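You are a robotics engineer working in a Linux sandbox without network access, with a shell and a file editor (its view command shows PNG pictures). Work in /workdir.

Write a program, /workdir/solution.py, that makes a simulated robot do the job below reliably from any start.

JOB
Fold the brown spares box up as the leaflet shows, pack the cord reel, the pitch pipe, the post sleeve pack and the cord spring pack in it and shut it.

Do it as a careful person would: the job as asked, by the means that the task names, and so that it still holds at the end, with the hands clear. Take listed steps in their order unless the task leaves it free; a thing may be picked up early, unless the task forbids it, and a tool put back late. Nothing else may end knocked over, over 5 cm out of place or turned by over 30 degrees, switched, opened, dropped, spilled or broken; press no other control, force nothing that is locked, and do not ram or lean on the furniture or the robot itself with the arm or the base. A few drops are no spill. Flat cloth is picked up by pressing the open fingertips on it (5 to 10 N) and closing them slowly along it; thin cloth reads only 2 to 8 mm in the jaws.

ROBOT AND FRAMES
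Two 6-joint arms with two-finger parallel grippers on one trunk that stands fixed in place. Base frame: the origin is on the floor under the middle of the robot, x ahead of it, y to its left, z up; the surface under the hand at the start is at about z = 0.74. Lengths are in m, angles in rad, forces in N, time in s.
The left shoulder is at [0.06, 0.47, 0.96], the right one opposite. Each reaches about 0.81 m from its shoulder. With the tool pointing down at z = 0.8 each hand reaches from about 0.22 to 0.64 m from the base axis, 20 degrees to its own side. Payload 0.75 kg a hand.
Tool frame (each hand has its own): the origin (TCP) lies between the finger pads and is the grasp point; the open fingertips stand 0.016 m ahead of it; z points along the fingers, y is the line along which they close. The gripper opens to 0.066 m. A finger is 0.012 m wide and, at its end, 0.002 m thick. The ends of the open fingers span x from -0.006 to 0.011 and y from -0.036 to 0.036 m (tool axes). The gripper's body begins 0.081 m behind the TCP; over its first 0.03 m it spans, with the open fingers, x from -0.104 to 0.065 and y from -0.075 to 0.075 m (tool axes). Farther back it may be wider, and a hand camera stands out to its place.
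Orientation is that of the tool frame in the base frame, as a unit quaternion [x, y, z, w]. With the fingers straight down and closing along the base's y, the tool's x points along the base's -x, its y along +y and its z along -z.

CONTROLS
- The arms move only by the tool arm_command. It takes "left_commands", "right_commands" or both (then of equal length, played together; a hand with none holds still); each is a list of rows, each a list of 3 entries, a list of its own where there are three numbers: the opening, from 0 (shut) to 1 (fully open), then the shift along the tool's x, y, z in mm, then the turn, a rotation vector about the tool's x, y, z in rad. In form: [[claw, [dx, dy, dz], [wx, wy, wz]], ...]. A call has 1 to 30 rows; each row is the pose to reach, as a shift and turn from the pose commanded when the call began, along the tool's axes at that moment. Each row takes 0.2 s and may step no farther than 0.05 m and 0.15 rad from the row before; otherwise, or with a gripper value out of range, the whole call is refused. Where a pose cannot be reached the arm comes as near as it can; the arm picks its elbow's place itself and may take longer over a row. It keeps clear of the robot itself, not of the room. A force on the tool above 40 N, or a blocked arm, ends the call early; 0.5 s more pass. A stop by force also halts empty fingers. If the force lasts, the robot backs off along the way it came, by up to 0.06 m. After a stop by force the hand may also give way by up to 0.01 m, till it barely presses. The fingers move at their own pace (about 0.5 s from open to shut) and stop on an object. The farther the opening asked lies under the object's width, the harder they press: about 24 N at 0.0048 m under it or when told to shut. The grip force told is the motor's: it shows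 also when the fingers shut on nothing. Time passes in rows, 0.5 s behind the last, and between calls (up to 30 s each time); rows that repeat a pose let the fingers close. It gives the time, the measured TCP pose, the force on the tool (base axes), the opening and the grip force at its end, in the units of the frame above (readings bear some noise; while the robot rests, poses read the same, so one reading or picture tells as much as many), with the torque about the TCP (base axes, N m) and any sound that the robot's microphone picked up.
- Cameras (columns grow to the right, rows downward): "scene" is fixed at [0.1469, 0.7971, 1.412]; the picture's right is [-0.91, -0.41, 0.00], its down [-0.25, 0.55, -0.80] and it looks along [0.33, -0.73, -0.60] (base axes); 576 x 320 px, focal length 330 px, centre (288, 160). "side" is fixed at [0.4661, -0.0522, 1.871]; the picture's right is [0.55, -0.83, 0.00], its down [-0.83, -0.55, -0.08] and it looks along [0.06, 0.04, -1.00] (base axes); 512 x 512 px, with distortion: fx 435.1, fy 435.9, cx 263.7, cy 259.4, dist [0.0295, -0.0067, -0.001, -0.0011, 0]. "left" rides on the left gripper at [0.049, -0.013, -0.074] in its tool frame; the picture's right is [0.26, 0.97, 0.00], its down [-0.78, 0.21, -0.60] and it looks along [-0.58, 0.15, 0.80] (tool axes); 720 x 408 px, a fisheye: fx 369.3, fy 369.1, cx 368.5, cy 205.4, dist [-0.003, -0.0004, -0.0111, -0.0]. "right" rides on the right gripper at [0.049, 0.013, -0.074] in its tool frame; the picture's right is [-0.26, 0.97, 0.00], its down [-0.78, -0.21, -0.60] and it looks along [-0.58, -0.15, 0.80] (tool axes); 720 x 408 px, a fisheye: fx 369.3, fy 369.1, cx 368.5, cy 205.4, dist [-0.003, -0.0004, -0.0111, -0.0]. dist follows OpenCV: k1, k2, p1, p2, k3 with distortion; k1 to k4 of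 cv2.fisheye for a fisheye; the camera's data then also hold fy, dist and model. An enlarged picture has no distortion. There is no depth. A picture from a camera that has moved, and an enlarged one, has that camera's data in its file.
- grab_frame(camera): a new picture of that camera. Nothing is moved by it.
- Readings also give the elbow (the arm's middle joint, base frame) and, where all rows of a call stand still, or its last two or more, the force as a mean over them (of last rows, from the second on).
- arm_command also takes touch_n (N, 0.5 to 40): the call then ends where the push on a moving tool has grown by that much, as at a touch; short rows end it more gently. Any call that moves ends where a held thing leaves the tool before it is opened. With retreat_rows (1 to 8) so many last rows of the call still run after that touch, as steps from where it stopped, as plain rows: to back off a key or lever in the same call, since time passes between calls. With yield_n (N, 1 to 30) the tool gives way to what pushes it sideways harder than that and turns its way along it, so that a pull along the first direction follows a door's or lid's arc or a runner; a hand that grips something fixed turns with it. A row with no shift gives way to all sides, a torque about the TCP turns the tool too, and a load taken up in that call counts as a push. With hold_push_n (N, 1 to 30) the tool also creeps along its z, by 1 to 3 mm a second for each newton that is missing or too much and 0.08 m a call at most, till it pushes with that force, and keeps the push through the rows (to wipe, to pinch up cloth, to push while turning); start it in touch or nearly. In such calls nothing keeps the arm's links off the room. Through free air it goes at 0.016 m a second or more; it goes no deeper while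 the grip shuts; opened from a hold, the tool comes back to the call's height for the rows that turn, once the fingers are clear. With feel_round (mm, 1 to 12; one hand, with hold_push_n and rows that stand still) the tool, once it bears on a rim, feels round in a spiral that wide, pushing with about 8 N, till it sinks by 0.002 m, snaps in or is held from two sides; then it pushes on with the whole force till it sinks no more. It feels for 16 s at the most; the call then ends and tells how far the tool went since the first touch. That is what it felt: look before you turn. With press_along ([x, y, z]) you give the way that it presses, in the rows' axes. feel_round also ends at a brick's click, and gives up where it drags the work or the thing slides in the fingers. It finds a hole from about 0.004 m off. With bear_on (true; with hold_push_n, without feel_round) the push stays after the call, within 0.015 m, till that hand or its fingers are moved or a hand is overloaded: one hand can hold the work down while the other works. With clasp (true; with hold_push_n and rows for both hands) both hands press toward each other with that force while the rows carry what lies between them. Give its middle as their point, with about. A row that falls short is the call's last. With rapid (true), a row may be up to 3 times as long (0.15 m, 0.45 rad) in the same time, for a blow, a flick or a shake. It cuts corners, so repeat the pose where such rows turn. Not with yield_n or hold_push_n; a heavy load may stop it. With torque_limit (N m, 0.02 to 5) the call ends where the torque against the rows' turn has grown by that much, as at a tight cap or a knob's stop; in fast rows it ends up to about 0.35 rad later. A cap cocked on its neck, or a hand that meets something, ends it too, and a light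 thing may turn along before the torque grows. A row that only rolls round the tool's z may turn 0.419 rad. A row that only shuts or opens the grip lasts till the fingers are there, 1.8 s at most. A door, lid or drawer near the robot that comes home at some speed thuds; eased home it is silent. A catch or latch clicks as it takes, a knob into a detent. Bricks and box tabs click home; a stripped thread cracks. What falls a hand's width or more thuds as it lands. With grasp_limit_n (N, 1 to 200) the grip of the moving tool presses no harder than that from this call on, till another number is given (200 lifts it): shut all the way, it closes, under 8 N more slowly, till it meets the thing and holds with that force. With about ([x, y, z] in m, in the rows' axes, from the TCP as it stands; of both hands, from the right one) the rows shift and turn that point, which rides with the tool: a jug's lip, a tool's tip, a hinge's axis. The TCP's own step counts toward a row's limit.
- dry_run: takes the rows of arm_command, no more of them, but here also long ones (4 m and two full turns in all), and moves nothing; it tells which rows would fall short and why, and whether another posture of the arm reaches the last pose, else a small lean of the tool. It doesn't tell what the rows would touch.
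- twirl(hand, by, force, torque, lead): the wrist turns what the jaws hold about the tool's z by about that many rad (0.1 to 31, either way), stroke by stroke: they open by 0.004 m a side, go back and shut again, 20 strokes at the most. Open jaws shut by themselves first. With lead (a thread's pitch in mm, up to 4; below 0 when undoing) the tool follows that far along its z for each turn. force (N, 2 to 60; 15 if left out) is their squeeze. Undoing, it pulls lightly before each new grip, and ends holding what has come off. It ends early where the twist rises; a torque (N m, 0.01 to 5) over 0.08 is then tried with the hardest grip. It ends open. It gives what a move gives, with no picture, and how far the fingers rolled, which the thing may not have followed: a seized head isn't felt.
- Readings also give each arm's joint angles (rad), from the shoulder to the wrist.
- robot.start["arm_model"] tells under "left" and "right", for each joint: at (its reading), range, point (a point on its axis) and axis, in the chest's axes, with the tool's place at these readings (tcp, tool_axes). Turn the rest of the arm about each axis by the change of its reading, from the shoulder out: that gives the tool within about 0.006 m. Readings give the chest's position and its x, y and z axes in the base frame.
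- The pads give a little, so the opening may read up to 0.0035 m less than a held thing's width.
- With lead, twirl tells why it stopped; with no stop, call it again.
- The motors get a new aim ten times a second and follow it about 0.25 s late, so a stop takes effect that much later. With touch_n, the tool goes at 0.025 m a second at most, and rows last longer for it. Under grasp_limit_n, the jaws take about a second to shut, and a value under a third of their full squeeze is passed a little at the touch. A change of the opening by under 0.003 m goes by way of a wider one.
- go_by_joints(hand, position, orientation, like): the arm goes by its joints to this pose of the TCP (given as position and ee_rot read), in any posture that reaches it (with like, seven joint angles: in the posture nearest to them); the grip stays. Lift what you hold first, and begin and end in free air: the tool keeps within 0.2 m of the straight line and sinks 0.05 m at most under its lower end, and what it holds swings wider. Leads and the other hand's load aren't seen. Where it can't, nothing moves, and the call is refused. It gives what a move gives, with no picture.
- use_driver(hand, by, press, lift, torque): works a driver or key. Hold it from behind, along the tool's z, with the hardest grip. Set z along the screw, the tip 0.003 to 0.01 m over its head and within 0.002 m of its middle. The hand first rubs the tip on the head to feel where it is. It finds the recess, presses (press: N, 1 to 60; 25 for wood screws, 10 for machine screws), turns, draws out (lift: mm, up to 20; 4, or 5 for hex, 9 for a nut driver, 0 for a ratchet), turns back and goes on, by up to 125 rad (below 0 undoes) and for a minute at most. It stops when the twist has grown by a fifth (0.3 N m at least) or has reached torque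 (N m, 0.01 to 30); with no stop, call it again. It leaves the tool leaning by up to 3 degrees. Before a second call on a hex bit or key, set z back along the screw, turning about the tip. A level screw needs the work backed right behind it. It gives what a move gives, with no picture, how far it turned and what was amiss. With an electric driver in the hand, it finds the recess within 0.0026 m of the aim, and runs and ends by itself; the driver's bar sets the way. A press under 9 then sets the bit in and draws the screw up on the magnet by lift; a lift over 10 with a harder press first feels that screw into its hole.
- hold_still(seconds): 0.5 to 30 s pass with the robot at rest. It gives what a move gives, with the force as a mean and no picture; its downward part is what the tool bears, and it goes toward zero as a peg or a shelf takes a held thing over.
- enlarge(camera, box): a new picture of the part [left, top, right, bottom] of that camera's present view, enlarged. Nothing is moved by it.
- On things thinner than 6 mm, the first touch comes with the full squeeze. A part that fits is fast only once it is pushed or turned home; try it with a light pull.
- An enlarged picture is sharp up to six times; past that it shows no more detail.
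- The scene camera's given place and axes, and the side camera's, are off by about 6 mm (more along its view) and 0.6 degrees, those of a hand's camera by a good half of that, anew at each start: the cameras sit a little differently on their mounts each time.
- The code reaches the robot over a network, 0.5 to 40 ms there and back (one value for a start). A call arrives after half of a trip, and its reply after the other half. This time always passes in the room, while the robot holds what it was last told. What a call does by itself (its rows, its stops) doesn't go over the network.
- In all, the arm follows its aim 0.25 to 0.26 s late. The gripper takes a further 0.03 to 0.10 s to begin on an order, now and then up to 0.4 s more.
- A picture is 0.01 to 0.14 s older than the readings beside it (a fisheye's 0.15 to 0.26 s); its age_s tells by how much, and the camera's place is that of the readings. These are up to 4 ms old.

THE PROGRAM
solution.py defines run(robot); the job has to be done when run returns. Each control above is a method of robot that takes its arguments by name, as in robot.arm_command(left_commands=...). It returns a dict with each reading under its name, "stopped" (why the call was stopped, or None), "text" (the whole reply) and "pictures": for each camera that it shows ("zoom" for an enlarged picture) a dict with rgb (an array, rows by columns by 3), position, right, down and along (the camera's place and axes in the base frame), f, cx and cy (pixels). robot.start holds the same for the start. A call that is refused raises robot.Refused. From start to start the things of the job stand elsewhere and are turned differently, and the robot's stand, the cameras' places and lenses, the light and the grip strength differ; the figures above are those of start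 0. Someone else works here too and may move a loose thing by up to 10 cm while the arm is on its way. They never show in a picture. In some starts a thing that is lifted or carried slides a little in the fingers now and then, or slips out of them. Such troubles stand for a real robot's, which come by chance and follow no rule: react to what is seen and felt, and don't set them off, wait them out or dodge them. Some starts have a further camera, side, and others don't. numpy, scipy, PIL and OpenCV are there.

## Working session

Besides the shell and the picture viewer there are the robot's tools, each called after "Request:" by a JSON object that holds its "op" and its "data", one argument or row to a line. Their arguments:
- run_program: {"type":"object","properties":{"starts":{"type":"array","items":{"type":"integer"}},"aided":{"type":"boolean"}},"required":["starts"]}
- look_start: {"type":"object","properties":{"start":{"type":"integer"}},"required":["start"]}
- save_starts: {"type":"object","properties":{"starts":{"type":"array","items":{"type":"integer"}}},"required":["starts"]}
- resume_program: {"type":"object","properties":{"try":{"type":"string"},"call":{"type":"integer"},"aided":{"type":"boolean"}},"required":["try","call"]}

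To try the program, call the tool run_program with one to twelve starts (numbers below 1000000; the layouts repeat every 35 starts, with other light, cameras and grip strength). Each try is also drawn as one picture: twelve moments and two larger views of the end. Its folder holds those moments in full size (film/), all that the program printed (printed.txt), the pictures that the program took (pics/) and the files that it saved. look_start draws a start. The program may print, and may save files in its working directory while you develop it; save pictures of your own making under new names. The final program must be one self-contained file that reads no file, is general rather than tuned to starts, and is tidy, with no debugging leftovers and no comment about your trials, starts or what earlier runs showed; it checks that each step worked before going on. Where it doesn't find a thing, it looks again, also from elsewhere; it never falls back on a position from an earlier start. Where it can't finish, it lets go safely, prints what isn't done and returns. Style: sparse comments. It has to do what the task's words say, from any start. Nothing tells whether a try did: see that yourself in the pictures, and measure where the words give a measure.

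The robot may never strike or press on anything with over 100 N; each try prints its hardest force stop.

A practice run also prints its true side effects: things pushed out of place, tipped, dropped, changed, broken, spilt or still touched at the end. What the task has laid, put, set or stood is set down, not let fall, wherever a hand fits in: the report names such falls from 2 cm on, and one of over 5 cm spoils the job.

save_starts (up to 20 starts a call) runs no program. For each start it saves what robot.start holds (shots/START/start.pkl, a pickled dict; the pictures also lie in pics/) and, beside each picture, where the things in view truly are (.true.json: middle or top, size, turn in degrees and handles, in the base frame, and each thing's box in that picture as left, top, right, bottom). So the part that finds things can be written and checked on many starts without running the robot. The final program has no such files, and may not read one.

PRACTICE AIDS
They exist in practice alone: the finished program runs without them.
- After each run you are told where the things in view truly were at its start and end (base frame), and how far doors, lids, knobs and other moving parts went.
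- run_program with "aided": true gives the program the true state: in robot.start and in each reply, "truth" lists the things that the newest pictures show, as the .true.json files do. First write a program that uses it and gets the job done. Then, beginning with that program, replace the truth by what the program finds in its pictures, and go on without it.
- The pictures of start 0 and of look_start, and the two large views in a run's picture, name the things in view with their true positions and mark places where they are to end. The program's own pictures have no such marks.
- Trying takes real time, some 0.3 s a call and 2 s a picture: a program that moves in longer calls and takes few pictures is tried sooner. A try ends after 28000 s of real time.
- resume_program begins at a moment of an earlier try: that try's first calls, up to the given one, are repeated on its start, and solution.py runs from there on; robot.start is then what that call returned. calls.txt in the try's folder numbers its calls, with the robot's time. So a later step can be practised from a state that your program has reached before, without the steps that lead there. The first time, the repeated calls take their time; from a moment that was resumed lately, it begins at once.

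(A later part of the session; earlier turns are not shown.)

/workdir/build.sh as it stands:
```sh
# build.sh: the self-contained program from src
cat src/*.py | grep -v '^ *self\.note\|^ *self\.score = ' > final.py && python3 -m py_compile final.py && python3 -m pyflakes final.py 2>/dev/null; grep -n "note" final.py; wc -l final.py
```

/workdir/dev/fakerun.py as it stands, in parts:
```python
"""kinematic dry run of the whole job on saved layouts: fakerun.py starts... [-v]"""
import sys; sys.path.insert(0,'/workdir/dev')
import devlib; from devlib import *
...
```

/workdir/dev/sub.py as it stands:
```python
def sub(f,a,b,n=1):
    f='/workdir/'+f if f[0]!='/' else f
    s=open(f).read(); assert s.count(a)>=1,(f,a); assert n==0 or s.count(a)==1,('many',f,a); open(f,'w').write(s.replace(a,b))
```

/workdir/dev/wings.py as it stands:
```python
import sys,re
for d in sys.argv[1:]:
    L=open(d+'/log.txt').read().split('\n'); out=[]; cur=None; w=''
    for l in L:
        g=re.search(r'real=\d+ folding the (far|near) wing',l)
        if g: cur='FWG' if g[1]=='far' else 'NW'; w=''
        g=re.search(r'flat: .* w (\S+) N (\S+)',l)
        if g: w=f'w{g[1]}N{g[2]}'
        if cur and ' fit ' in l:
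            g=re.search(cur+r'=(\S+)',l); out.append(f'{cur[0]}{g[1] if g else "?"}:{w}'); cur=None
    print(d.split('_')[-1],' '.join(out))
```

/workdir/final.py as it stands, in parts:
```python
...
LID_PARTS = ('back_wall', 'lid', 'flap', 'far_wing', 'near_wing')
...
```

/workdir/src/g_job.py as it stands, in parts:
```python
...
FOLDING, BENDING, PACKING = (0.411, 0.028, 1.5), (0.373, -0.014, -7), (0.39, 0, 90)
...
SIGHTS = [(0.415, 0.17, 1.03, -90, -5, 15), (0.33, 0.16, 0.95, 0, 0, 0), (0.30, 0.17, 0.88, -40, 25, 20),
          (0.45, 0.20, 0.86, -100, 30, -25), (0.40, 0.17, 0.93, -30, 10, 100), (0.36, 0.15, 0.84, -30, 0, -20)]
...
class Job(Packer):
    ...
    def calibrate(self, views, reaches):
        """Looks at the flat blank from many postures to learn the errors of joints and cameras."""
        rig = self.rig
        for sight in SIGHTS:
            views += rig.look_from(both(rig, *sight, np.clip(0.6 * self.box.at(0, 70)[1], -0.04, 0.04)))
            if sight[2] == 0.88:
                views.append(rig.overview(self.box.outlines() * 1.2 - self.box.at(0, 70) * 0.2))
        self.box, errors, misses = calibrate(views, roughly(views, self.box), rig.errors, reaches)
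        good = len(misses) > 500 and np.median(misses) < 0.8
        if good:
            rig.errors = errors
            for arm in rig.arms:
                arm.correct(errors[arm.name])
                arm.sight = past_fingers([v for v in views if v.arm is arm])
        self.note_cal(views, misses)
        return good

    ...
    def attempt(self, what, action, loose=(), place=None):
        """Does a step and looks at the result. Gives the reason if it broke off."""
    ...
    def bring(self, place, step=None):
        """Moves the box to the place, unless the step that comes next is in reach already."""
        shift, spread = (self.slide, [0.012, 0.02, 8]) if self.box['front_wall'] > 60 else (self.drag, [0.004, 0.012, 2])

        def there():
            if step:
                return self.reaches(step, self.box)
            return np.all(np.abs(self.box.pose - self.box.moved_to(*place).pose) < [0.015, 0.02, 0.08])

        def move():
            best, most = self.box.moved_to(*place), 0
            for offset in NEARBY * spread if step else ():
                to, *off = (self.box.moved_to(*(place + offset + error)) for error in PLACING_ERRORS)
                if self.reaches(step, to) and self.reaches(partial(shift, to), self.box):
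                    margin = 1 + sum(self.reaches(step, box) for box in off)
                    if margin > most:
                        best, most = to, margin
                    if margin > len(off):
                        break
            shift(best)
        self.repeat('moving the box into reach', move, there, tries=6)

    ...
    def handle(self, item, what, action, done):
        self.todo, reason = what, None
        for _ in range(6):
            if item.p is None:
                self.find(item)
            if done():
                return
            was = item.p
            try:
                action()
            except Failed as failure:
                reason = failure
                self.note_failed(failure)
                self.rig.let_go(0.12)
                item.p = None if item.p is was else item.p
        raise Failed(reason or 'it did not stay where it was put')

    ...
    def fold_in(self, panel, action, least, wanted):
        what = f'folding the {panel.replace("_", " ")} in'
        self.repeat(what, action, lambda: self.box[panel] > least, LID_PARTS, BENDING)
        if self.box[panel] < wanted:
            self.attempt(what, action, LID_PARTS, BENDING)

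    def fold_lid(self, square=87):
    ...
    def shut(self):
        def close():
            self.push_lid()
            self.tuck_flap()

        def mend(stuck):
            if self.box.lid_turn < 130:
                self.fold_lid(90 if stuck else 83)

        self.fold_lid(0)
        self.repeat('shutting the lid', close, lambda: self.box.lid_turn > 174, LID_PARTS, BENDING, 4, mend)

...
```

```bash
cd /workdir; cat src/d_view.py; cat dev/devlib.py
```

```text
# ---------------------------------------------------------------- seeing

COARSE = 3


class View:
    """A picture with its camera. Colours are counted from that of the green table."""

    def __init__(self, picture, name, arm, errors):
        self.name, self.arm, self.data = name, arm, picture
        u, _, vt = np.linalg.svd(np.column_stack([picture['right'], picture['down'], picture['along']]))
        self.mount = A(picture['position'], float), u @ vt
        if arm is not None:
            self.motors, self.load = arm.motors.copy(), arm.load(arm.motors)
            p, R = arm.chain(self.motors)[:2]
            self.mount = R.T @ (self.mount[0] - p), R.T @ self.mount[1]
        self.place(errors)

        image = picture['rgb'].astype(np.float32)
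        soft = cv2.GaussianBlur(image, (0, 0), 1.0) + 3
        warm, yellow, bright = np.log(soft[..., 0] / soft[..., 1]), np.log(soft[..., 1] / soft[..., 2]), soft.max(2)
        green = (warm < -0.14) & (yellow > 0.06) & (bright > 55)
        usual = [np.median(c[green]) for c in (warm, yellow, bright)] if green.mean() > 0.01 else [-0.25, 0.21, 130]
        self.warm, self.yellow, self.bright = warm - usual[0], yellow - usual[1], bright / usual[2]
        self.table = (self.warm < 0.13) & (np.abs(self.yellow) < 0.17) & (self.bright > 0.42) & (self.bright < 1.5)
        self.card = (self.warm > 0.27) & (self.warm < 0.75) & (self.yellow > 0.02) & (self.yellow < 0.45) & (self.bright > 0.5)
        self.pale = (self.bright > 1.15) & (self.yellow < 0) & (self.warm < 0.33)
        self.plain, self.shade = self.table | (self.warm > 0.27), np.log(self.bright)
        self.tan = cv2.GaussianBlur(2 * image[..., 0] - image[..., 1] * np.exp(usual[0] + 0.2), (0, 0), 0.6) / usual[2]
        self.hue = cv2.GaussianBlur(image[..., 0] - image[..., 2] * np.exp(usual[0] + usual[1]), (0, 0), 0.6) * 2 / usual[2]
        self.grey = (self.warm < 0.33) & (self.yellow < 0.02) & (arm.sight if arm else False)
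        votes = self.card - np.maximum(self.table, 0.8 * self.pale).astype(np.float32)
        self.votes = cv2.resize(votes, None, fx=1 / COARSE, fy=1 / COARSE, interpolation=cv2.INTER_AREA)

    def pose_with(self, errors):
        if self.arm is None:
            return self.mount[0] + errors[:3], rot(errors[3:]) @ self.mount[1]
        p, R = self.arm.chain(self.motors + self.arm.offset(self.motors, errors, self.load))[:2]
        return p + R @ (self.mount[0] + errors[10:13]), R @ rot(errors[13:16]) @ self.mount[1]

    def place(self, errors):
        self.p, self.R = self.pose_with(errors)

    def project(self, points, pose=None):
        p, R = pose or (self.p, self.R)
        v, d = (points - p) @ R, self.data
        r = np.hypot(v[..., 0], v[..., 1]) + 1e-12
        t = np.minimum(np.arctan2(r, v[..., 2]), 1.35)
        scale = (t * np.polyval([*d['dist'][::-1], 1], t * t) if d.get('model') == 'fisheye' else np.tan(t)) / r
        return np.stack([d['f'] * v[..., 0] * scale + d['cx'], d.get('fy', d['f']) * v[..., 1] * scale + d['cy']], -1)

    def covered(self, box):
        """The coarse votes under the box's silhouette, from 1 for card to -1 for table."""
        mask = painted((self.project(box.outlines()) - (COARSE - 1) / 2) / COARSE, self.votes.shape)
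        return self.votes[mask > 0]

    def pixel(self, p):
        return np.linalg.norm(p - self.p) / self.data['f']


def sample(image, uv, order=0):
    return map_coordinates(image, [uv[..., 1], uv[..., 0]], order=order)


def climb(score, x, steps, halvings):
    best = score(x)
    for _ in range(halvings):
        better = True
        while better:
            better = False
            for step in (*steps, *-steps):
                while (new := score(x + step)) > best:
                    best, x, better = new, x + step, True
        steps = steps / 2
    return x, best


def gauss_newton(residuals, x, spread, scale):
    """Robust fit; spread is the standard deviation of a zero-mean prior on x."""
    for _ in range(2):
        r = residuals(x)
        J = np.column_stack([(residuals(x + d) - r) / 1e-5 for d in np.eye(len(x)) * 1e-5])
        w = 1 / (1 + (r / scale) ** 2) / scale ** 2
        x = x - np.linalg.solve(J.T @ (J * w[:, None]) + np.diag(1 / spread ** 2), J.T @ (w * r) + x / spread ** 2)
    return x


class Edges:
    """Where a view shows the step from card to table, sought across the expected silhouette."""

    def __init__(self, view, box, reach):
        panels, places, along = EDGES
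        points = box.points(panels, places)
        sight = view.p - points
        facing = np.sum(box.frames[0][panels, :, 2] * sight, 1) / np.linalg.norm(sight, axis=1) / MM
        places = places + np.sign(facing)[:, None] * Z * 1.5
        uv, ahead, outside = (view.project(box.points(panels, places + d)) for d in (0, along, np.cross(along, Z)))
        n = (ahead - uv)[:, ::-1] * [1, -1] / (np.linalg.norm(ahead - uv, axis=1)[:, None] + 1e-9)
        n *= np.sign(np.sum(n * (outside - uv), 1))[:, None]
        mask = painted(view.project(box.outlines()), view.card.shape)
        free = np.flatnonzero((np.abs(facing) > 0.12) & (sample(mask, uv + 4 * n) + sample(mask, uv + 8 * n) == 0))

        s = np.arange(-reach - 8, reach + 8.1, 0.5)
        line = uv[free, None] + n[free, None] * s[None, :, None]
        card, table, tan = sample(view.card, line), sample(view.table, line), sample(view.tan, line, 1)
        wing = np.isin(panels[free], [INDEX[name] for name in LID_PARTS[3:]]) & (table.mean(1) < 0.15)
        table[wing], tan[wing] = sample(view.grey, line[wing]), sample(view.hue, line[wing], 1)
        k = np.arange(16, len(s) - 16)
        drop = tan[:, k - 2] - tan[:, k + 2]
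        likely = drop * (card[:, k - 6] & table[:, k + 14])
        best = likely.argmax(1)
        i = np.flatnonzero((likely.max(1) > 0.12) & (best > 0) & (best < len(k) - 1))
        a, b, c = (drop[i, best[i] + d] for d in (-1, 0, 1))
        shift = s[k][best[i]] + np.clip(0.25 * (a - c) / (a - 2 * b + c - 1e-9), -0.5, 0.5)
        i = free[i]
        self.view, self.panels, self.places, self.n = view, panels[i], places[i], n[i]
        self.uv = uv[i] + n[i] * shift[:, None]

    def misses(self, box, pose=None, shift=0):
        return np.sum((self.view.project(box.points(self.panels, self.places), pose) + shift - self.uv) * self.n, 1)


ARM_SPREAD = A([0.015] * 3 + [0.03] * 3 + [0.002, 0.003, 0.005, 0.005] + [0.003] * 3 + [0.007] * 3)
SPREADS = {'left': ARM_SPREAD, 'right': ARM_SPREAD, 'scene': A([0.008] * 3 + [0.01] * 3)}


def calibrate(views, box, errors, reaches):
    """Fits the flat blank's place and the errors of joints and cameras to its outline in all views."""
    spread = np.concatenate([[0.05, 0.05, 0.2], *SPREADS.values()])
    ends = np.cumsum([3, *map(len, SPREADS.values())])
    part = {name: slice(a, b) for name, a, b in zip(SPREADS, ends, ends[1:])}
    x = np.concatenate([np.zeros(3), *(errors[name] for name in SPREADS)])

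    def residuals(x):
        moved = box.placed(box.pose + x[:3])
        return np.concatenate([e.misses(moved, e.view.pose_with(x[part[e.view.name]])) for e in edges])

    for reach in reaches:
        edges = [Edges(v, box.placed(box.pose + x[:3]), reach) for v in views]
        x = gauss_newton(residuals, x, spread, max(1.0, reach / 5))
        for v in views:
            v.place(x[part[v.name]])
    return box.placed(box.pose + x[:3]), {name: x[part[name]] for name in SPREADS}, np.abs(residuals(x))


def past_fingers(views):
    """The pixels of a hand's camera that its open fingers leave free, from views of different places."""
    hidden = np.mean([~v.table & (v.bright < 0.6) for v in views], 0) > 0.8
    return cv2.dilate(hidden.astype(np.uint8), np.ones((9, 9))) == 0


def overlap(views, box):
    return sum(v.covered(box).sum() * ((v.p[2] - TABLE) / v.data['f']) ** 2 for v in views)


def misfit(views, box, doubt=20):
    """The share of the silhouette that shows the table rather than card; doubt counts against one that is hardly seen."""
    votes = np.concatenate([v.covered(box) for v in views])
    return (np.sum(votes < -0.9) + doubt) / (np.sum(np.abs(votes) > 0.9) + 100)


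def roughly(views, box, loose=()):
    """Moves the box and its loose creases till it covers the most card and the least table."""
    def score(b):
        if not all(-70 * ('ear' in name or name == 'flap') - 3 <= b[name] <= 125 - 33 * (name == 'back_wall') for name in loose):
            return -np.inf
        return overlap(views, b) - 2e-6 * np.abs(b.state - expected)[3:].sum()

    def improved(b, steps, halvings):
        return b.changed(climb(lambda by: score(b.changed(by)), 0 * one[0], A(steps), halvings)[0])

    def settled(b):
        b = improved(b, steps[:3], 2)
        for name in loose:
            b = max([b] + [b.bent(**{name: a}) for a in range(-60, 121, 10)], key=score)
        return improved(b, steps, 3)

    expected, one = box.state, np.eye(len(box.state))
    steps = [one[0] * 0.012, one[1] * 0.012, one[2] * 0.05]
    for name in loose:
        k = 3 + INDEX[name]
        steps += [one[k] * 8] + [(one[k] - one[3 + INDEX[child]]) * 8 for child in loose if PANELS[child][0] == name]
    best = settled(box)
    if 'lid' in loose:
        shapes = [best.bent(back_wall=wall, lid=lid, flap=box['flap']) for wall, lid in product(range(0, 91, 18), range(5, 96, 15))]
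        shapes = sorted((improved(b, steps[:2], 1) for b in shapes), key=score)[-3:]
        best = max([best] + [settled(improved(b, steps, 1)) for b in shapes], key=score)
    return best


def exactly(views, box, loose=()):
    """Fits the box to the edges; each view may sit a pixel off."""
    creases = [6.0 if name in loose else 1.0 if abs(box[name]) > 2 else 1e-3 for name in PANELS]
    spread, n = np.r_[0.01, 0.01, 0.05, creases, [0.6] * 2 * len(views)], len(box.state)
    x = np.zeros(len(spread))

    def residuals(x):
        moved = box.changed(x[:n])
        return np.concatenate([e.misses(moved, shift=shift) for e, shift in zip(edges, x[n:].reshape(-1, 2))])

    for reach in 10, 6, 4:
        edges = [Edges(v, box.changed(x[:n]), reach) for v in views]
        x = gauss_newton(residuals, x, spread, max(1.0, reach / 4))
    return box.changed(x[:n] * [1, 1, 1, *(name in loose for name in PANELS)]), np.abs(residuals(x))


def contrast(views, box, name):
    """How plainly the views show a standing panel's free edges, also in front of other card."""
    panels, places, along = EDGES
    own = (panels == INDEX[name]) & ((places[:, :2] - PANELS[name][1]) @ PANELS[name][2] > 5)
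    piece = np.r_[0, np.cumsum(np.abs(np.diff(along[own], axis=0)).sum(1) > 0.6)]
    points, ahead = (box.points(INDEX[name], places[own] + d) for d in (0, along[own]))
    total = 0
    for v in views:
        uv, pixel = v.project(points), v.pixel(points[0])
        n = (v.project(ahead) - uv)[:, ::-1] * [1, -1]
        length, r = np.linalg.norm(n, axis=1) + 1e-9, 1.5 + 0.0015 / pixel
        n /= length[:, None]
        clear = np.all([sample(v.plain, uv + n * s) for s in (r + 2, -r - 2)], 0)
        weight = (points[:, 2] > TABLE + 0.008) * clear * length * pixel / MM
        for image in v.shade, v.warm:
            step = np.clip(sample(image, uv + n * r, 1) - sample(image, uv - n * r, 1), -0.4, 0.4)
            total += np.abs(np.bincount(piece, weight * step)).sum()
    return total


def plainest(views, box, name, expected):
    """The angle at which a panel's edges are best seen."""
    angles = np.arange(-70.0 if name.endswith('_ear') else 20.0, 126, 2)
    scores = A([contrast(views, box.bent(**{name: a}), name) for a in angles])
    return angles[np.argmax(scores / (1 + 0.4 * np.tanh(((angles - expected) / 30) ** 2)))]


CELL = 0.004
GRID = np.stack(np.meshgrid(np.arange(0.1, 0.9, CELL), np.arange(-0.76, 0.76, CELL), [TABLE], indexing='ij'), -1)[:, :, 0]


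def from_above(views, shows, height=0.0):
    """Which cells of the table any view shows as asked."""
    return np.any([sample(shows(v), v.project(GRID + Z * height)) for v in views], 0)


def cells(points):
    return np.round((A(points) - GRID[0, 0])[..., 1::-1] / CELL).astype(np.int32)


def ring(inner, outer):
    r = np.hypot(*np.mgrid[-14:15, -14:15]) * CELL
    kernel = (r >= inner) & (r < outer)
    return lambda mask: cv2.filter2D(mask.astype(np.float32), -1, kernel / kernel.sum(), borderType=cv2.BORDER_CONSTANT)


def find_box(views, box):
    """Looks for a box of this shape all over the table."""
    card = from_above(views, lambda v: v.card) & ~from_above(views, lambda v: v.table | v.pale)
    card = cv2.blur((card & (GRID[..., 0] < 0.7)).astype(np.float32), (51, 51))
    middle = GRID[card >= 0.9 * card.max()].mean(0)
    tries = [Box(np.r_[0, 0, yaw, box.state[3:]]) for yaw in rad(np.arange(5, 360, 20))]
    tries = [b.placed([*(middle - b.outlines().mean(0))[:2], b.pose[2]]) for b in tries]
    score = partial(overlap, views)
    tries = [roughly(views, b) for mirror in (1, -1) for b in sorted((b for b in tries if b.mirror == mirror), key=score)[-2:]]
    return max(tries, key=score)


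class Item:
    def __init__(self, name, size, colour):
        self.name, self.size, self.colour = name, A(size) * MM, colour
        self.round = size[0] == size[1]
        self.p, self.yaw, self.packed = None, 0.0, False

    def corners(self, x, y, yaw):
        turns = np.arange(20) * np.pi / 10
        outline = np.c_[np.cos(turns), np.sin(turns)] if self.round else A([[1, 1], [-1, 1], [-1, -1], [1, -1]])
        return A([[(*corner, z) for corner in outline / 2] for z in (0.1, 1)]) * self.size @ rot_z(yaw).T + [x, y, TABLE]

    def lies_there(self, view):
        top = self.corners(*self.p[:2], self.yaw)[1]
        return sample(view.table, view.project(0.75 * top + 0.25 * top.mean(0))).mean() < 0.3

    def votes(self, view):
        """For each pixel, 1 where it may show the thing, -1 where it shows something else, else 0."""
        other = np.any([view.table, view.card] + [COLOURS[c](view) for c in COLOURS if c not in (self.colour, 'black')], 0)
        if view.arm is None and self.colour == 'black':
            return -1.0 * other
        votes = np.where(COLOURS[self.colour](view), 1.0, np.where(other, -1.0, view.pale * 0.5))
        return votes * view.arm.sight if view.arm else votes

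    def find(self, views):
        """Looks for its colour with something else all round, then fits its shape."""
        radius, score, votes = self.size[0] / 2, 0, [self.votes(v) for v in views]
        for v, vote in zip(views, votes):
            vote = sample(vote, v.project(GRID + Z * self.size[2]))
            inside = ring(0, 0.85 * self.size[1] / 2 + 0.002 * (not self.round))
            share, around = inside(vote), ring(radius + 0.008, radius + 0.02)(vote < 0)
            own = np.minimum(1, inside(vote == 1) / (0.6 if self.round else 0.2))
            score += np.where(share > 0, share * own * around ** 2, share / 4)
        self.score = score.max()
        if score.max() < 0.2:
< truncated lines 299-321 >
... = A([*x[:2], TABLE]), x[2]
        return True


COLOURS = {
    'black': lambda v: (v.bright < 1.15) & (v.warm > 0.1) & (v.warm < 0.4) & (np.abs(v.yellow + 0.18) < 0.2) & ~v.table,
    'red': lambda v: (v.warm > 0.8) | (v.warm > 0.45) & (v.yellow < -0.05),
    'yellow': lambda v: (v.yellow > 0.45) & (v.warm > 0.15) & (v.warm < 0.6) & (v.bright > 0.6),
    'blue': lambda v: (v.yellow < -0.4) & (v.warm < 0.1) & (v.bright > 0.45),
}
ITEMS = [('cord reel', (50, 50, 22), 'black'), ('pitch pipe', (53, 53, 18), 'red'),
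         ('post sleeve pack', (70, 42, 20), 'yellow'), ('cord spring pack', (62, 36, 18), 'blue')]


import glob,sys,pickle,time,os,traceback
SRC=os.environ.get('SRC','/workdir/src')
exec(compile(''.join(open(f).read() for f in sorted(glob.glob(SRC+'/*.py'))),'/tmp/all.py','exec'))
from scipy.spatial import cKDTree
np.set_printoptions(precision=4,suppress=True,linewidth=200)
OPT=dict(trust=False,pics=False,notes=True,stop=None,skip=0)
def r1(v,n=1): return str(np.round(A(v,float),n).tolist()).replace(',','')
class Spy:
    def __init__(s,robot,n=0): s.r=robot; s.start=robot.start; s.Refused=robot.Refused; s.n=n; s.truth={}; s.fresh=set(); s.clock=0; s.note(robot.start)
    def note(s,r):
        if r.get('truth'): s.fresh=set()
        for t in r.get('truth') or []:
            k=t['name'].replace('brown spares box ',''); s.truth[k]=t; s.fresh.add(k)
        for l in r.get('text','').split('\n'):
            if l and not(l.startswith(('left','right','clock','chest','taken','stops so far')) and 'short' not in l or 'times; it has' in l): print('   >>',s.n,l[:200])
        if 'clock' in r: s.clock=r['clock']
    def __getattr__(s,name):
        def f(**k):
            s.n+=1; r=getattr(s.r,name)(**k); s.note(r); return r
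        return f
LONG={'right side':'side','left side':'side','right front ear':'front_ear','left front ear':'front_ear','right back ear':'back_ear','left back ear':'back_ear','front wall':'front_wall','wall top':'wall_top','inner wall':'inner_wall','back wall':'back_wall','lid':'lid','lid flap':'flap','right lid wing':'wing','left lid wing':'wing'}
def short(n): return ''.join(w[0] for w in n.split('_')).upper() if '_' in n and n not in('front_wall','far_wing') else {'front_wall':'FRONT','far_wing':'FWG'}.get(n,n)
def true_angles(rig,mirror,fresh=True):
    out={}
    for k,t in rig.robot.truth.items():
        if k in LONG and(not fresh or k in rig.robot.fresh):
            pre=('far_' if(mirror>0)==k.startswith('right') else 'near_') if k.startswith(('left','right')) else ''
            out[pre+LONG[k]]=t['now']
    return out
def true_pose(rig):
    T=rig.robot.truth; t=T['brown spares box']; yaw=rad(t['yaw'])
    ks=[k for k in('lid flap','lid','back wall','front wall') if k in rig.robot.fresh and abs(T[k]['pivot'][2]-0.7415)<0.002]
    if ks:
        k=ks[0]; d=(A(T[k]['pivot'])-t['centre'])*(-1 if k=='front wall' else 1); y2=np.arctan2(d[1],d[0])-np.pi/2
        if abs(wrap(y2-yaw))<rad(0.8): yaw+=np.clip(wrap(y2-yaw),-rad(0.5),rad(0.5))
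    return A([*t['centre'][:2],yaw])
def aided(rig): return 'brown spares box' in getattr(rig.robot,'truth',{})
def pose_err(rig,box):
    e=box.pose-true_pose(rig); e[2]=wrap(e[2]); return e*[1000,1000,57.3]
def plain(v): return(v.name,{k:x for k,x in v.data.items()},None if v.arm is None else v.motors)
def unplain(p,errors,sight={}):
    arm=None
    if p[2] is not None:
        arm=Arm(p[0]); arm.motors=p[2]; m=sight.get(p[0],True); arm.sight=m is True or cv2.imdecode(m,0)>0
    return View(p[1],p[0],arm,errors[p[0]])
def dump(self,kind,views,**extra):
    rig=self.rig
    if aided(rig): extra.update(true=true_pose(rig),angles=true_angles(rig,self.box.mirror),old=true_angles(rig,self.box.mirror,False),items={n:rig.robot.truth.get(n) for n,_,_ in ITEMS})
    V=[(n,{**d,'rgb':cv2.imencode('.webp',d['rgb'],[cv2.IMWRITE_WEBP_QUALITY,101])[1]},m) for n,d,m in map(plain,views)]
    pickle.dump(dict(views=V,errors=rig.errors,state=self.box.state,mirror=self.box.mirror,todo=self.todo,sight={a.name:a.sight is True or cv2.imencode('.png',a.sight*np.uint8(255))[1] for a in rig.arms},**extra),open(f'{kind}_{rig.robot.n:04d}.pk','wb'))
def load(path):
    d=pickle.load(open(path,'rb')); d['views']=[unplain((n,{**p,'rgb':cv2.imdecode(p['rgb'],1)},m),d['errors'],d.get('sight',{})) for n,p,m in d['views']]
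    for v in d['views']:
        if v.arm and v.name in d.get('sight',{}): v.arm.sight=d['sight'][v.name] is True or cv2.imdecode(d['sight'][v.name],0)>0
    d['box']=Box(d['state'],d['mirror']); return d
def _note(self,tag,arm,cam='scene',pic=False,shape=None):
    if not OPT['notes'] or isinstance(self.rig,Rehearsal): return
    rig=self.rig; box=self.box; p=box.local(arm.pose[0]); e=p-box.local(arm.aim[0]); more=''
    if pic and OPT['pics']: rig.overview(arm.pose[0]+A(list(product(*[(-.09,.09)]*3))))
    elif cam and OPT['pics'] and aided(rig): rig.call('grab_frame',camera='scene')
    if OPT['pics'] and aided(rig) and(cam or pic): more=' '.join(f'{short(k)}={v:.0f}' for k,v in true_angles(rig,box.mirror).items() if abs(v-box[k])>2.5 or k in OPT.get("show",()))+' d'+r1(-pose_err(rig,box))
    print(f'    [{rig.robot.n}] {tag}: p',r1(p,0),'err',r1(e),'F',r1(box.local(box.at(0,0)+arm.felt*MM),0),'w %.1f N %.0f'%(arm.width*1000,arm.squeeze),more)
def _note_near(self,views):
    b,res=exactly(views,self.box); d=self.box.local(b.at(0,0))
    print(f'    [{self.rig.robot.n}] near: misfit {misfit(views,self.box,0):.3f} shift',r1([*d[:2],np.degrees(b.pose[2]-self.box.pose[2])]),len(res))
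    dump(self,'near',views)
def _note_cal(self,views,misses):
    rig=self.rig; print(f'  [{rig.robot.n}] cal n={len(misses)} med={np.median(misses):.2f}',r1(self.box.pose,3),'err '+r1(pose_err(rig,self.box)) if aided(rig) else '')
    for n,e in rig.errors.items(): print('     ',n,r1(e*1000,0))
    dump(self,'cal',views)
def _note_fit(self,views,loose,misses):
    rig=self.rig; b=self.box; T=true_angles(rig,b.mirror) if aided(rig) else {}
    names=[n for n in PANELS if n in loose or abs(T.get(n,b[n])-b[n])>5]
    print(f'  [{rig.robot.n}] t={rig.robot.clock:.0f} fit',r1([b.pose[0]*1000,b.pose[1]*1000,np.degrees(b.pose[2])]),'err '+r1(pose_err(rig,b)) if aided(rig) else '',' '.join(f'{short(n)}={b[n]:.0f}'+(f'({T[n]:.0f})' if n in T else '') for n in names),f'n={np.sum(misses<1.5)}/{len(misses)} mis={misfit(views,b):.3f}')
    dump(self,'fit',views,loose=loose,before=self.__dict__.get('before'))
    if OPT['trust'] and T:
        bad={n:a for n,a in T.items() if abs(a-b[n])>7 and n not in('wall_top','inner_wall')}
        if bad: print('     TRUTH used for',list(bad)); self.box=b.bent(**bad)
        if np.abs(pose_err(rig,b)*[1,1,3]).max()>9: print('     TRUTH used for pose'); e=pose_err(rig,b)/[1000,1000,57.3]; self.box=self.box.placed(b.pose-e)
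def _note_failed(self,f): print(f'  [{self.rig.robot.n}] FAILED:',f)
def _note_item(self,tag,item,yaw=None):
    T=getattr(self.rig.robot,'truth',{}).get(item.name); s=''
    if yaw is not None:
        s=r1(item.p[:2],3)
        if T: s+=' err '+r1([*(item.p-T['centre'])[:2]*1000,np.degrees(wrap(2*(item.yaw-rad(T['yaw'])))/2)*(not item.round)])+f" tilt {T['tilt']}"
    if yaw is not None or OPT['notes']: print(f'    [{self.rig.robot.n}] {tag}',s)
def _sees(self,box,arms):
    views=[self.look(a) for a in arms]; _note_near(self.job,views); return misfit(views,box,0)<0.06
Rig.sees=_sees
Folder.note=_note; Job.note_cal=_note_cal; Job.note_fit=_note_fit; Job.note_failed=_note_failed; Packer.note_item=_note_item
_settle,_find=Rig.settle,Item.find
def settle(self,*arms,**k):
    before=[(a.way.copy(),a.aim_q-a.q,np.linalg.norm(a.pose[0]-a.aim[0])) for a in arms]; _settle(self,*arms,**k)
    with open('settle.txt','a') as f:
        for a,(w,m,e) in zip(arms,before): print(self.robot.n,a.side,*np.round(np.r_[a.aim_q,w,m*1000,e*1000,np.linalg.norm(a.pose[0]-a.aim[0])*1000],2),file=f)
def find(self,views):
    ok=_find(self,views); job=OPT.get('job')
    if job:
        if len(views)==1: dump(job,'item',views,item=self.name)
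        if ok: job.note_item(f'{self.name} found ({self.score:.2f})',self,0)
        else: print('    ',self.name,'not found in',len(views),round(self.score,2))
    return ok
Rig.settle,Item.find=settle,find
class Halt(Exception): pass
def checkpoint(job,what):
    rig=job.rig; r=rig.robot
    w=watched(rig)
    if w: print('        ',w)
    print(f'[{r.n}] t={r.clock:.0f} real={time.time()-T0:.0f} {what}')
    if isinstance(r,Spy) and not isinstance(r.r,Fake):
        sc=rig.scene; rig.robot=None; rig.scene=plain(sc)
        pickle.dump((job,r.n,r.truth),open(f'state_{r.n:04d}.pkl','wb')); rig.robot=r; rig.scene=sc
    if OPT['stop'] and OPT['stop'] in what: raise Halt()
_repeat,_handle,_measure=Job.attempt,Job.handle,Job.measure
def repeat(self,what,action,*a,**k):
    def act():
        if not isinstance(self.rig,Rehearsal): checkpoint(self,what)
        action()
    return _repeat(self,what,act,*a,**k)
def handle(self,item,what,action,done):
    def act(): checkpoint(self,what); action()
    return _handle(self,item,what,act,done)
def measure(self,*a,**k):
    self.before=self.box.state; return _measure(self,*a,**k)
Job.attempt,Job.handle,Job.measure=repeat,handle,measure
T0=time.time()
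def resumed(robot):
    best=[]
    for f in sorted(glob.glob('/workdir/runs/*/state_*.pkl'),reverse=True):
        job,n,truth=pickle.load(open(f,'rb'))
        if sum(np.abs(a.chain(a.motors)[0]-robot.start[a.name+'_position']).sum() for a in job.rig.arms)<0.002 and abs(job.__dict__.get('clock',robot.start['clock'])-robot.start['clock'])<12:
            print('resumed',f); job.rig.robot=Spy(robot,n); job.rig.robot.truth={**truth,**job.rig.robot.truth}; job.rig.scene=unplain(job.rig.scene,job.rig.errors); return job
    raise RuntimeError('no state')
_cp=checkpoint
def checkpoint(job,what): job.clock=job.rig.robot.clock; _cp(job,what)
def dev_run(robot,**opt):
    OPT.update(opt); out=sys.stdout; sys.stdout=open('log.txt','w',buffering=1); end='done'
    job=resumed(robot) if robot.start['clock']>3 else Job(Spy(robot))
    OPT['job']=job.rig.job=job; parts=['begin','fold_tray','fold_lid','pack','shut']
    try:
        if OPT.get('first'): OPT['first'](job)
        for p in parts[parts.index(job.__dict__.get('part','begin')):]: job.part=p; getattr(job,p)()
        checkpoint(job,'END')
    except Halt: end='halted'
    except (Failed,robot.Refused) as f: end=f'not done: {job.todo} ({f})'; traceback.print_exc(limit=-2,file=sys.stdout); job.rig.let_go(job.free_height())
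    except Exception: end='crash'; traceback.print_exc(file=sys.stdout)
    print(end,f't={job.rig.robot.clock:.0f} real={time.time()-T0:.0f}'); print(end,file=out)

def _grid(x,y,z,step=14):
    ax=[np.linspace(a,b,max(2,int(np.ceil((b-a)/step))+1)) for a,b in(x,y,z)]
    P=np.stack(np.meshgrid(*ax,indexing='ij'),-1); m=np.ones(P.shape[:3],bool); m[1:-1,1:-1,1:-1]=False
    return P[m]*MM
DBODY=np.vstack([_grid((-25,22),(-75,75),(-130,-97)),_grid((-107,-55),(-22,22),(-145,-105)),_grid((-55,-25),(-15,15),(-150,-120)),_grid((27,62),(-30,30),(-125,-88)),_grid((-28,25),(-30,30),(-235,-130),20)])
def hand_cloud(arm,q,grip):
    p,R=arm.tip(q); o=grip*33; F=[]
    for d in(0,12,25,40,55,75,97):
        w=6+min(d,60)*0.3; t=2+min(d,75)*0.38
        for s in(-1,1):
            for x in(-w,0,w): F+=[(x,s*(o+d*0.08),-d),(x,s*(o+t),-d)]
    P=np.vstack([A(F)*MM,DBODY])@R.T+p
    pts=arm.chain(q)[2]; e,w=pts[2],pts[3]; ax=unit(w-e); u=unit(cross(ax,Z)); v=cross(ax,u)
    return np.vstack([P,A([e+(w-e)*s+0.035*(u*np.cos(a)+v*np.sin(a)) for s in np.linspace(0,1.08,12) for a in np.arange(6)*np.pi/3])])
def _cloud():
    K,P=[],[]
    for k,(_,_,_,o) in enumerate(PANELS.values()):
        o=A(o,np.float32)
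        for x in np.arange(o[:,0].min(),o[:,0].max()+6,6):
            for y in np.arange(o[:,1].min(),o[:,1].max()+6,6):
                if cv2.pointPolygonTest(o,(float(x),float(y)),True)>-1.5: K.append(k); P.append((x,y,1.5))
    return A(K),A(P)
CLOUD=_cloud()
def watched(rig):
    w=rig.__dict__.get('watch',{}); rig.watch={}
    return ' '.join(f'{k}={v*1000:.0f}' for k,v in w.items())
_play,_swing=Rig.play,Rig.swing
def _watched(self,rows,**k):
    w=self.__dict__.setdefault('watch',{}); job=self.__dict__.get('job')
    T=cKDTree(job.box.points(*CLOUD)) if self.__dict__.get('swinging') and job and job.box else None
    for i in range(len(next(iter(rows.values())))):
        C={a:hand_cloud(a,rows[a][i][4],rows[a][i][2]) if a in rows else hand_cloud(a,a.aim_q,a.grip) for a in self.arms}
        P=np.vstack(list(C.values()))
        for key,val in(('handsS' if self.__dict__.get('swinging') else 'hands',cKDTree(C[self.left]).query(C[self.right],distance_upper_bound=0.2)[0].min()),('plat',np.hypot(np.maximum(P[:,0]-0.18,0),np.maximum(P[:,2]-0.833,0)).min()),
                       ('-foot',-(P[:,0]-(P[:,2]-TABLE)*0.45)[np.abs(P[:,1])<0.4].max(initial=0)),('low',min(c[84:,2].min() for c in C.values())-TABLE),('elbow',min(rows[a][i][4][2] for a in rows)/10),('q4',min(rows[a][i][4][4] for a in rows)/10),
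                       ('box',min(T.query(C[a],distance_upper_bound=0.2)[0].min() for a in rows) if T else 9)):
            w[key]=min(w.get(key,0.999),val)
    return _play(self,rows,**k)
def _swung(self,*a,**k):
    self.swinging=True
    try: return _swing(self,*a,**k)
    finally: self.swinging=False
class Fake:
    Refused=RuntimeError
    def __init__(s,start):
        s.arms={n:Arm(n) for n in('left','right')}; s.cmd={}; s.g={}; s.n=0; s.t=0
        for n,a in s.arms.items(): s.cmd[n]=(A(start[n+'_position']),Rotation.from_quat(start[n+'_ee_rot']).as_matrix()); s.g[n]=1
        s.start={**s.reply(),'pictures':start['pictures']}
    def reply(s):
        r={'stopped':None,'text':'','clock':s.t}
        for n,a in s.arms.items():
            p,R=s.cmd[n]; q=a.solve(p+R@TIP,R)
            if q is None: q=s.__dict__[n]
            s.__dict__[n]=q; j=np.insert(q*a.signs,2,0)
            r.update({n+'_position':p,n+'_ee_rot':Rotation.from_matrix(R).as_quat(),n+'_joint angles':j,n+'_grip_width':max(0.003,s.g[n]*0.066) if abs(s.g[n]*66-39)>0.1 else 0.044,n+'_contact_force':[0,0,0]})
        return r
    def arm_command(s,**k):
        for n in s.arms:
            if n+'_commands' in k:
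                rows=k[n+'_commands']; g,d,w=rows[-1]; p,R=s.cmd[n]; s.cmd[n]=(p+R@A(d)*MM,R@rot(w)); s.g[n]=g
        s.t+=0.5+0.2*len(rows)
        return s.reply()
    def go_by_joints(s,**k): return s.reply()
def draw(v,box,e=None):
    im=v.data['rgb'][:,:,::-1].copy()
    for c in np.split(v.project(box.outlines()),np.flatnonzero(np.diff(CORNERS[0]))+1): cv2.polylines(im,[(c*16).astype(np.int32)],True,(255,255,0),1,cv2.LINE_AA,4)
    if e is not None:
        for p in e.uv: cv2.circle(im,(int(p[0]*16),int(p[1]*16)),24,(0,0,255),-1,cv2.LINE_AA,4)
    return im
def classes(v):
    cl=v.data['rgb'][:,:,::-1]//3; cl[v.pale]=255; cl[v.card]=(0,140,255); cl[v.table]=(0,120,0); return cl
```

```bash
cd /workdir; grep -n "wing\|flat:\|FAILED\|fit\|shutting\|flap in" runs/095_start52/log.txt | sed -n '/raising/,$p' | cut -c1-200 | head -5; grep -n "wing in\|flat:\|FAILED\|WG=\|NW=\|shutting\|flap in\|beside" runs/095_start52/log.txt | cut -c1-200 | tail -50; python3 dev/wings.py runs/095_start* | cut -c1-200 | head -60
```

```text
11:  [41] FAILED: the post sleeve pack has moved
14:  [50] FAILED: the post sleeve pack has moved
192:[459] t=707 real=1292 folding the far wing in
199:    [481] beside: p [82.0 183.0 136.0] err [0.2 0.5 -3.5] F [8.0 -4.0 -2.0] w 64.0 N 0 
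200:    [484] flat: p [70.0 191.0 134.0] err [2.1 0.2 -0.5] F [-0.0 2.0 2.0] w 7.6 N 11 
201:  [494] t=785 fit [374.0 -13.7 170.8] err [-3.0 -1.7 0.1] BW=37 lid=19(20) flap=-17(-17) FWG=83(85) NW=0(1) n=397/481 mis=0.002
202:[494] t=785 real=1404 folding the far wing in
205:    [505] beside: p [82.0 186.0 134.0] err [0.1 0.9 -3.0] F [9.0 -4.0 -3.0] w 65.7 N 0 
206:    [508] flat: p [70.0 193.0 132.0] err [1.7 -0.3 0.2] F [3.0 -0.0 -1.0] w 9.1 N 7 
207:  [518] t=838 fit [372.9 -11.2 169.7] err [-3.1 -1.2 0.2] BW=37 lid=17(19) flap=-15(-17) FWG=83(85) NW=-0(1) n=413/467 mis=0.002
208:[518] t=838 real=1477 folding the near wing in
215:    [540] beside: p [-84.0 190.0 133.0] err [-2.1 0.7 -2.2] F [-5.0 4.0 1.0] w 64.1 N 0 
217:    [543] flat: p [-71.0 198.0 127.0] err [-3.3 1.3 -2.6] F [-2.0 0.0 2.0] w 7.6 N 4 
218:  [553] t=917 fit [372.5 -7.2 168.7] err [-3.5 -1.2 0.0] BW=37 lid=18(20) flap=-18(-17) FWG=84(85) NW=90(91) n=426/508 mis=0.003
219:[553] t=917 real=1587 folding the flap in
226:  [581] t=974 fit [369.9 -5.7 168.1] err [-3.1 -1.7 0.1] BW=29 lid=16(17) flap=72(70) FWG=84(85) NW=89(91) n=415/489 mis=0.003
263:[694] t=1141 real=1854 shutting the lid
268:  [707] FAILED: the lid does not go down between the sides
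269:  [722] t=1185 fit [372.8 -15.8 173.0] err [-3.2 -1.8 0.3] BW=42 lid=20(21) flap=72(70) FWG=83(84) NW=89(91) n=453/500 mis=0.003
270:[722] t=1185 real=1909 folding the far wing in
273:    [734] beside: p [82.0 172.0 145.0] err [0.5 0.7 -1.3] F [9.0 -4.0 -2.0] w 65.8 N 0 
274:    [737] flat: p [72.0 182.0 142.0] err [3.5 3.2 0.1] F [-2.0 6.0 3.0] w 12.5 N 18 
275:  [747] t=1236 fit [369.2 -12.9 170.7] err [-3.8 -2.9 0.1] BW=41 lid=20(21) flap=74(72) FWG=84(86) NW=89(91) n=389/477 mis=0.003
276:[747] t=1236 real=2001 folding the near wing in
279:    [755] beside: p [-83.0 175.0 143.0] err [-1.3 1.0 -1.2] F [-5.0 6.0 -0.0] w 65.8 N 0 
280:    [758] flat: p [-71.0 184.0 139.0] err [-2.6 2.4 -1.2] F [-4.0 3.0 4.0] w 20.3 N 23 
281:  [768] t=1283 fit [373.0 -9.9 171.2] err [-3.0 -1.9 -0.1] BW=35 lid=19(21) flap=75(72) FWG=84(86) NW=89(91) n=416/486 mis=0.003
282:[768] t=1283 real=2086 shutting the lid
287:  [778] FAILED: the lid does not go down between the sides
288:  [795] t=1329 fit [370.5 -13.9 170.3] err [-3.5 -1.9 -0.2] BW=41 lid=22(22) flap=73(72) FWG=83(84) NW=89(91) n=384/473 mis=0.002
289:[795] t=1329 real=2159 folding the far wing in
292:    [807] beside: p [82.0 172.0 144.0] err [1.0 0.6 -1.0] F [8.0 -4.0 -3.0] w 65.7 N 0 
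293:    [810] flat: p [71.0 181.0 141.0] err [2.4 1.1 0.3] F [-2.0 4.0 1.0] w 9.9 N 13 
294:  [820] t=1380 fit [366.4 -9.7 168.3] err [-3.6 -1.7 0.3] BW=40 lid=20(21) flap=74(72) FWG=88(90) NW=89(91) n=383/466 mis=0.003
295:[820] t=1380 real=2250 folding the near wing in
298:    [831] beside: p [-82.0 177.0 142.0] err [-0.7 0.3 -0.4] F [-4.0 5.0 1.0] w 65.9 N 0 
299:    [834] flat: p [-71.0 187.0 136.0] err [-2.9 2.5 -2.2] F [-3.0 3.0 4.0] w 18.5 N 23 
300:  [844] t=1430 fit [367.9 -8.1 168.5] err [-4.1 -2.1 0.0] BW=32 lid=21(21) flap=74(72) FWG=88(89) NW=102(91) n=380/465 mis=0.005
301:[844] t=1430 real=2338 shutting the lid
322:  [877] t=1492 fit [370.8 -4.9 168.6] err [-3.2 0.1 -0.1] BW=87(88) lid=88(92) flap=100(88) FWG=90 NW=104 n=510/797 mis=0.005
start51 F95(97):w7.2N5 N99(95):w6.7N6
start52 F83(85):w7.6N11 F83(85):w9.1N7 N90(91):w7.6N4 F84(86):w12.5N18 N89(91):w20.3N23 F88(90):w9.9N13 N102(91):w18.5N23
start55 F98(100):w7.3N4 N101(93):w7.3N4
start56 F97(97):w7.3N4 N88(91):w7.5N4
start57 F95(97):w6.9N4 N101(91):w7.2N3
start58 F96(98):w7.4N4 N84(86):w6.8N4 N102(99):w7.4N4
start60 F97(97):w7.0N4 N88(92):w7.3N3
start61 F91(93):w7.5N4 N104(97):w7.5N4
start62 F99(100):w7.2N4 N86(88):w7.6N4 N90(92):w7.6N4
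start63 F92(93):w8.3N5 N83(87):w7.8N4 N90(93):w7.4N4
start64 F86(87):w8.1N8 F90(92):w7.4N7 N102(96):w7.8N3
start65 F94(96):w7.1N6 N106(100):w6.5N4
```

```bash
cd /workdir; grep -h ">>" runs/09[0-5]_start*/log.txt | sed 's/[0-9]\+/N/g' | sort | uniq -c | sort -rn | head -12; grep -h "FAILED" runs/09[0-5]_start*/log.txt | sed 's/[0-9]\+/N/g' | sort | uniq -c | sort -rn | head -20
cat > /tmp/e1.py <<'E'
import sys; sys.path.insert(0,'/workdir/dev')
from sub import sub
g='/workdir/src/g_job.py'
sub(g,"move, there, tries=6)","move, there, tries=10)")
sub(g,"        for _ in range(6):\n            if item.p is None","        for _ in range(9):\n            if item.p is None")
sub(g,"LID_PARTS, BENDING, 4, mend)","LID_PARTS, BENDING, 6, mend)")
sub(g,"""        if self.box[panel] < wanted:
            self.attempt(what, action, LID_PARTS, BENDING)
""","""        for _ in range(2):
            if self.box[panel] < wanted:
                self.attempt(what, action, LID_PARTS, BENDING)
""")
sub(g,"""        for sight in SIGHTS:
""","""        for k, sight in enumerate(SIGHTS):
""")
sub(g,"if sight[2] == 0.88:","if k == 2:")
E
cat dev/sub.py; python3 /tmp/e1.py; ./build.sh; awk '{ if (length($0)>130) print FILENAME": "FNR": "length($0) }' final.py; grep -n "#" final.py
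```

```text
     66    >> N stopped in row N (right hand): the held thing left the tool; the commanded pose is now the measured one
     16    >> N stopped in row N (left hand): the held thing left the tool; the commanded pose is now the measured one
     14    >> N heard: click, click
      7   [N] FAILED: the post sleeve pack has moved
      3   [N] FAILED: the pitch pipe has moved
      2   [N] FAILED: the post sleeve pack is not where it was
      2   [N] FAILED: the pitch pipe is not where it was
      2   [N] FAILED: the lid does not go down between the sides
      2   [N] FAILED: the cord reel has moved
      1   [N] FAILED: the finger did not find the slit
def sub(f,a,b,n=1):
    f='/workdir/'+f if f[0]!='/' else f
    s=open(f).read(); assert s.count(a)>=1,(f,a); assert n==0 or s.count(a)==1,('many',f,a); open(f,'w').write(s.replace(a,b))
1836 final.py
final.py: 359: 134
final.py: 410: 131
final.py: 769: 132
final.py: 1060: 133
final.py: 1101: 143
final.py: 1126: 136
final.py: 1160: 147
final.py: 1161: 134
final.py: 1186: 148
final.py: 1189: 144
final.py: 1239: 135
final.py: 1258: 135
final.py: 1360: 132
final.py: 1366: 137
final.py: 1389: 137
final.py: 1393: 131
final.py: 1544: 131
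74:# ---------------------------------------------------------------- arms
83:# fingers, rail, both cameras and wrist, as spans in mm from the fingertips
464:# ---------------------------------------------------------------- the box
470:# parent, a point of the crease, the way out from it, and the outline, all in mm on the flat blank
585:# ---------------------------------------------------------------- seeing
918:# ---------------------------------------------------------------- folding
1408:# ---------------------------------------------------------------- packing
1551:# ---------------------------------------------------------------- the job
1553:# x, y towards the front wall and turn of the box for each part of the work
1559:# x, y, z, heading, lean and roll of the left hand; the right one mirrors it
```

```bash
cd /workdir; sed -n 295,324p src/d_view.py; grep -n "moving the box\|fit\|dragged" runs/095_start63/log.txt | head -90 | cut -c1-170 | grep -v dragged | head -40
```

```text
            own = np.minimum(1, inside(vote == 1) / (0.6 if self.round else 0.2))
            score += np.where(share > 0, share * own * around ** 2, share / 4)
        self.score = score.max()
        if score.max() < 0.2:
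            return False
        p = GRID[np.unravel_index(score.argmax(), score.shape)]
        patches = []
        for v, vote in zip(views, votes):
            u, w = v.project(p + Z * self.size[2]).astype(int)
            half = int(0.07 / v.pixel(p))
            if 0 < u < vote.shape[1] and 0 < w < vote.shape[0]:
                part = np.s_[max(w - half, 0):w + half, max(u - half, 0):u + half]
                patches.append((v, vote[part], [part[1].start, part[0].start]))

        def covered(x):
            total, corners = 0, self.corners(*x)
            for v, votes, origin in patches:
                uv = np.round((v.project(corners) - origin) * 16).astype(np.int32)
                for outline in cv2.convexHull(uv.reshape(-1, 2)), uv[1]:
                    total += np.sum(votes * cv2.fillConvexPoly(np.zeros(votes.shape, np.uint8), outline, 1, shift=4))
            return total

        seeds = [A([*p[:2], yaw]) for yaw in ([0] if self.round else rad(np.arange(0, 180, 20)))]
        x = max(seeds, key=covered)
        steps = [rot_z(x[2] + a)[:, 0] * 0.004 for a in rad([0, 90, 45, 135])] + [Z * 0.14] * (not self.round)
        x = climb(covered, x, A(steps), 4)[0]
        self.p, self.yaw = A([*x[:2], TABLE]), x[2]
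        return True


19:[74] t=116 real=312 moving the box into reach
20:    [82] near: misfit 0.000 shift [0.4 -0.1 0.0] 185
37:  [95] t=138 fit [447.0 36.4 164.5] err [-3.0 -3.6 -0.4]  n=638/648 mis=0.001
38:[95] t=138 real=356 moving the box into reach
39:    [103] near: misfit 0.000 shift [-0.9 0.3 0.0] 128
52:  [114] t=159 fit [442.0 32.3 172.9] err [-3.0 -2.7 -0.4]  n=649/657 mis=0.001
53:[114] t=159 real=393 moving the box into reach
54:    [120] near: misfit 0.000 shift [-0.6 0.5 0.0] 116
65:  [130] t=176 fit [438.1 29.1 175.6] err [-2.9 -2.9 -0.6]  n=646/653 mis=0.001
66:[130] t=176 real=426 moving the box into reach
67:    [138] near: misfit 0.000 shift [-0.9 0.1 -0.0] 114
78:  [148] t=196 fit [431.3 27.5 176.4] err [-2.7 -2.5 -0.7]  n=635/644 mis=0.002
79:[148] t=196 real=461 moving the box into reach
80:    [156] near: misfit 0.000 shift [-1.4 0.1 0.1] 109
91:  [166] t=215 fit [429.9 27.9 177.3] err [-3.1 -3.1 -0.6]  n=640/652 mis=0.002
92:[166] t=215 real=497 moving the box into reach
93:    [174] near: misfit 0.000 shift [-0.8 -0.8 -0.2] 114
104:  [184] t=234 fit [423.7 26.4 177.9] err [-3.3 -2.6 -0.5]  n=639/646 mis=0.001
109:[203] t=258 real=573 moving the box into reach
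110:    [211] near: misfit 0.000 shift [-0.5 -0.3 0.1] 124
121:  [221] t=282 fit [415.0 22.5 178.5] err [-2.0 -3.5 -0.7]  n=632/638 mis=0.001
123:    [229] near: misfit 0.002 shift [-1.0 1.1 0.3] 133
129:  [243] t=309 fit [413.9 24.5 177.2] err [-2.1 -3.5 -0.3] FS=10 n=629/632 mis=0.001
130:[243] t=309 real=640 moving the box into reach
131:    [251] near: misfit 0.000 shift [-0.6 -0.1 0.1] 114
```

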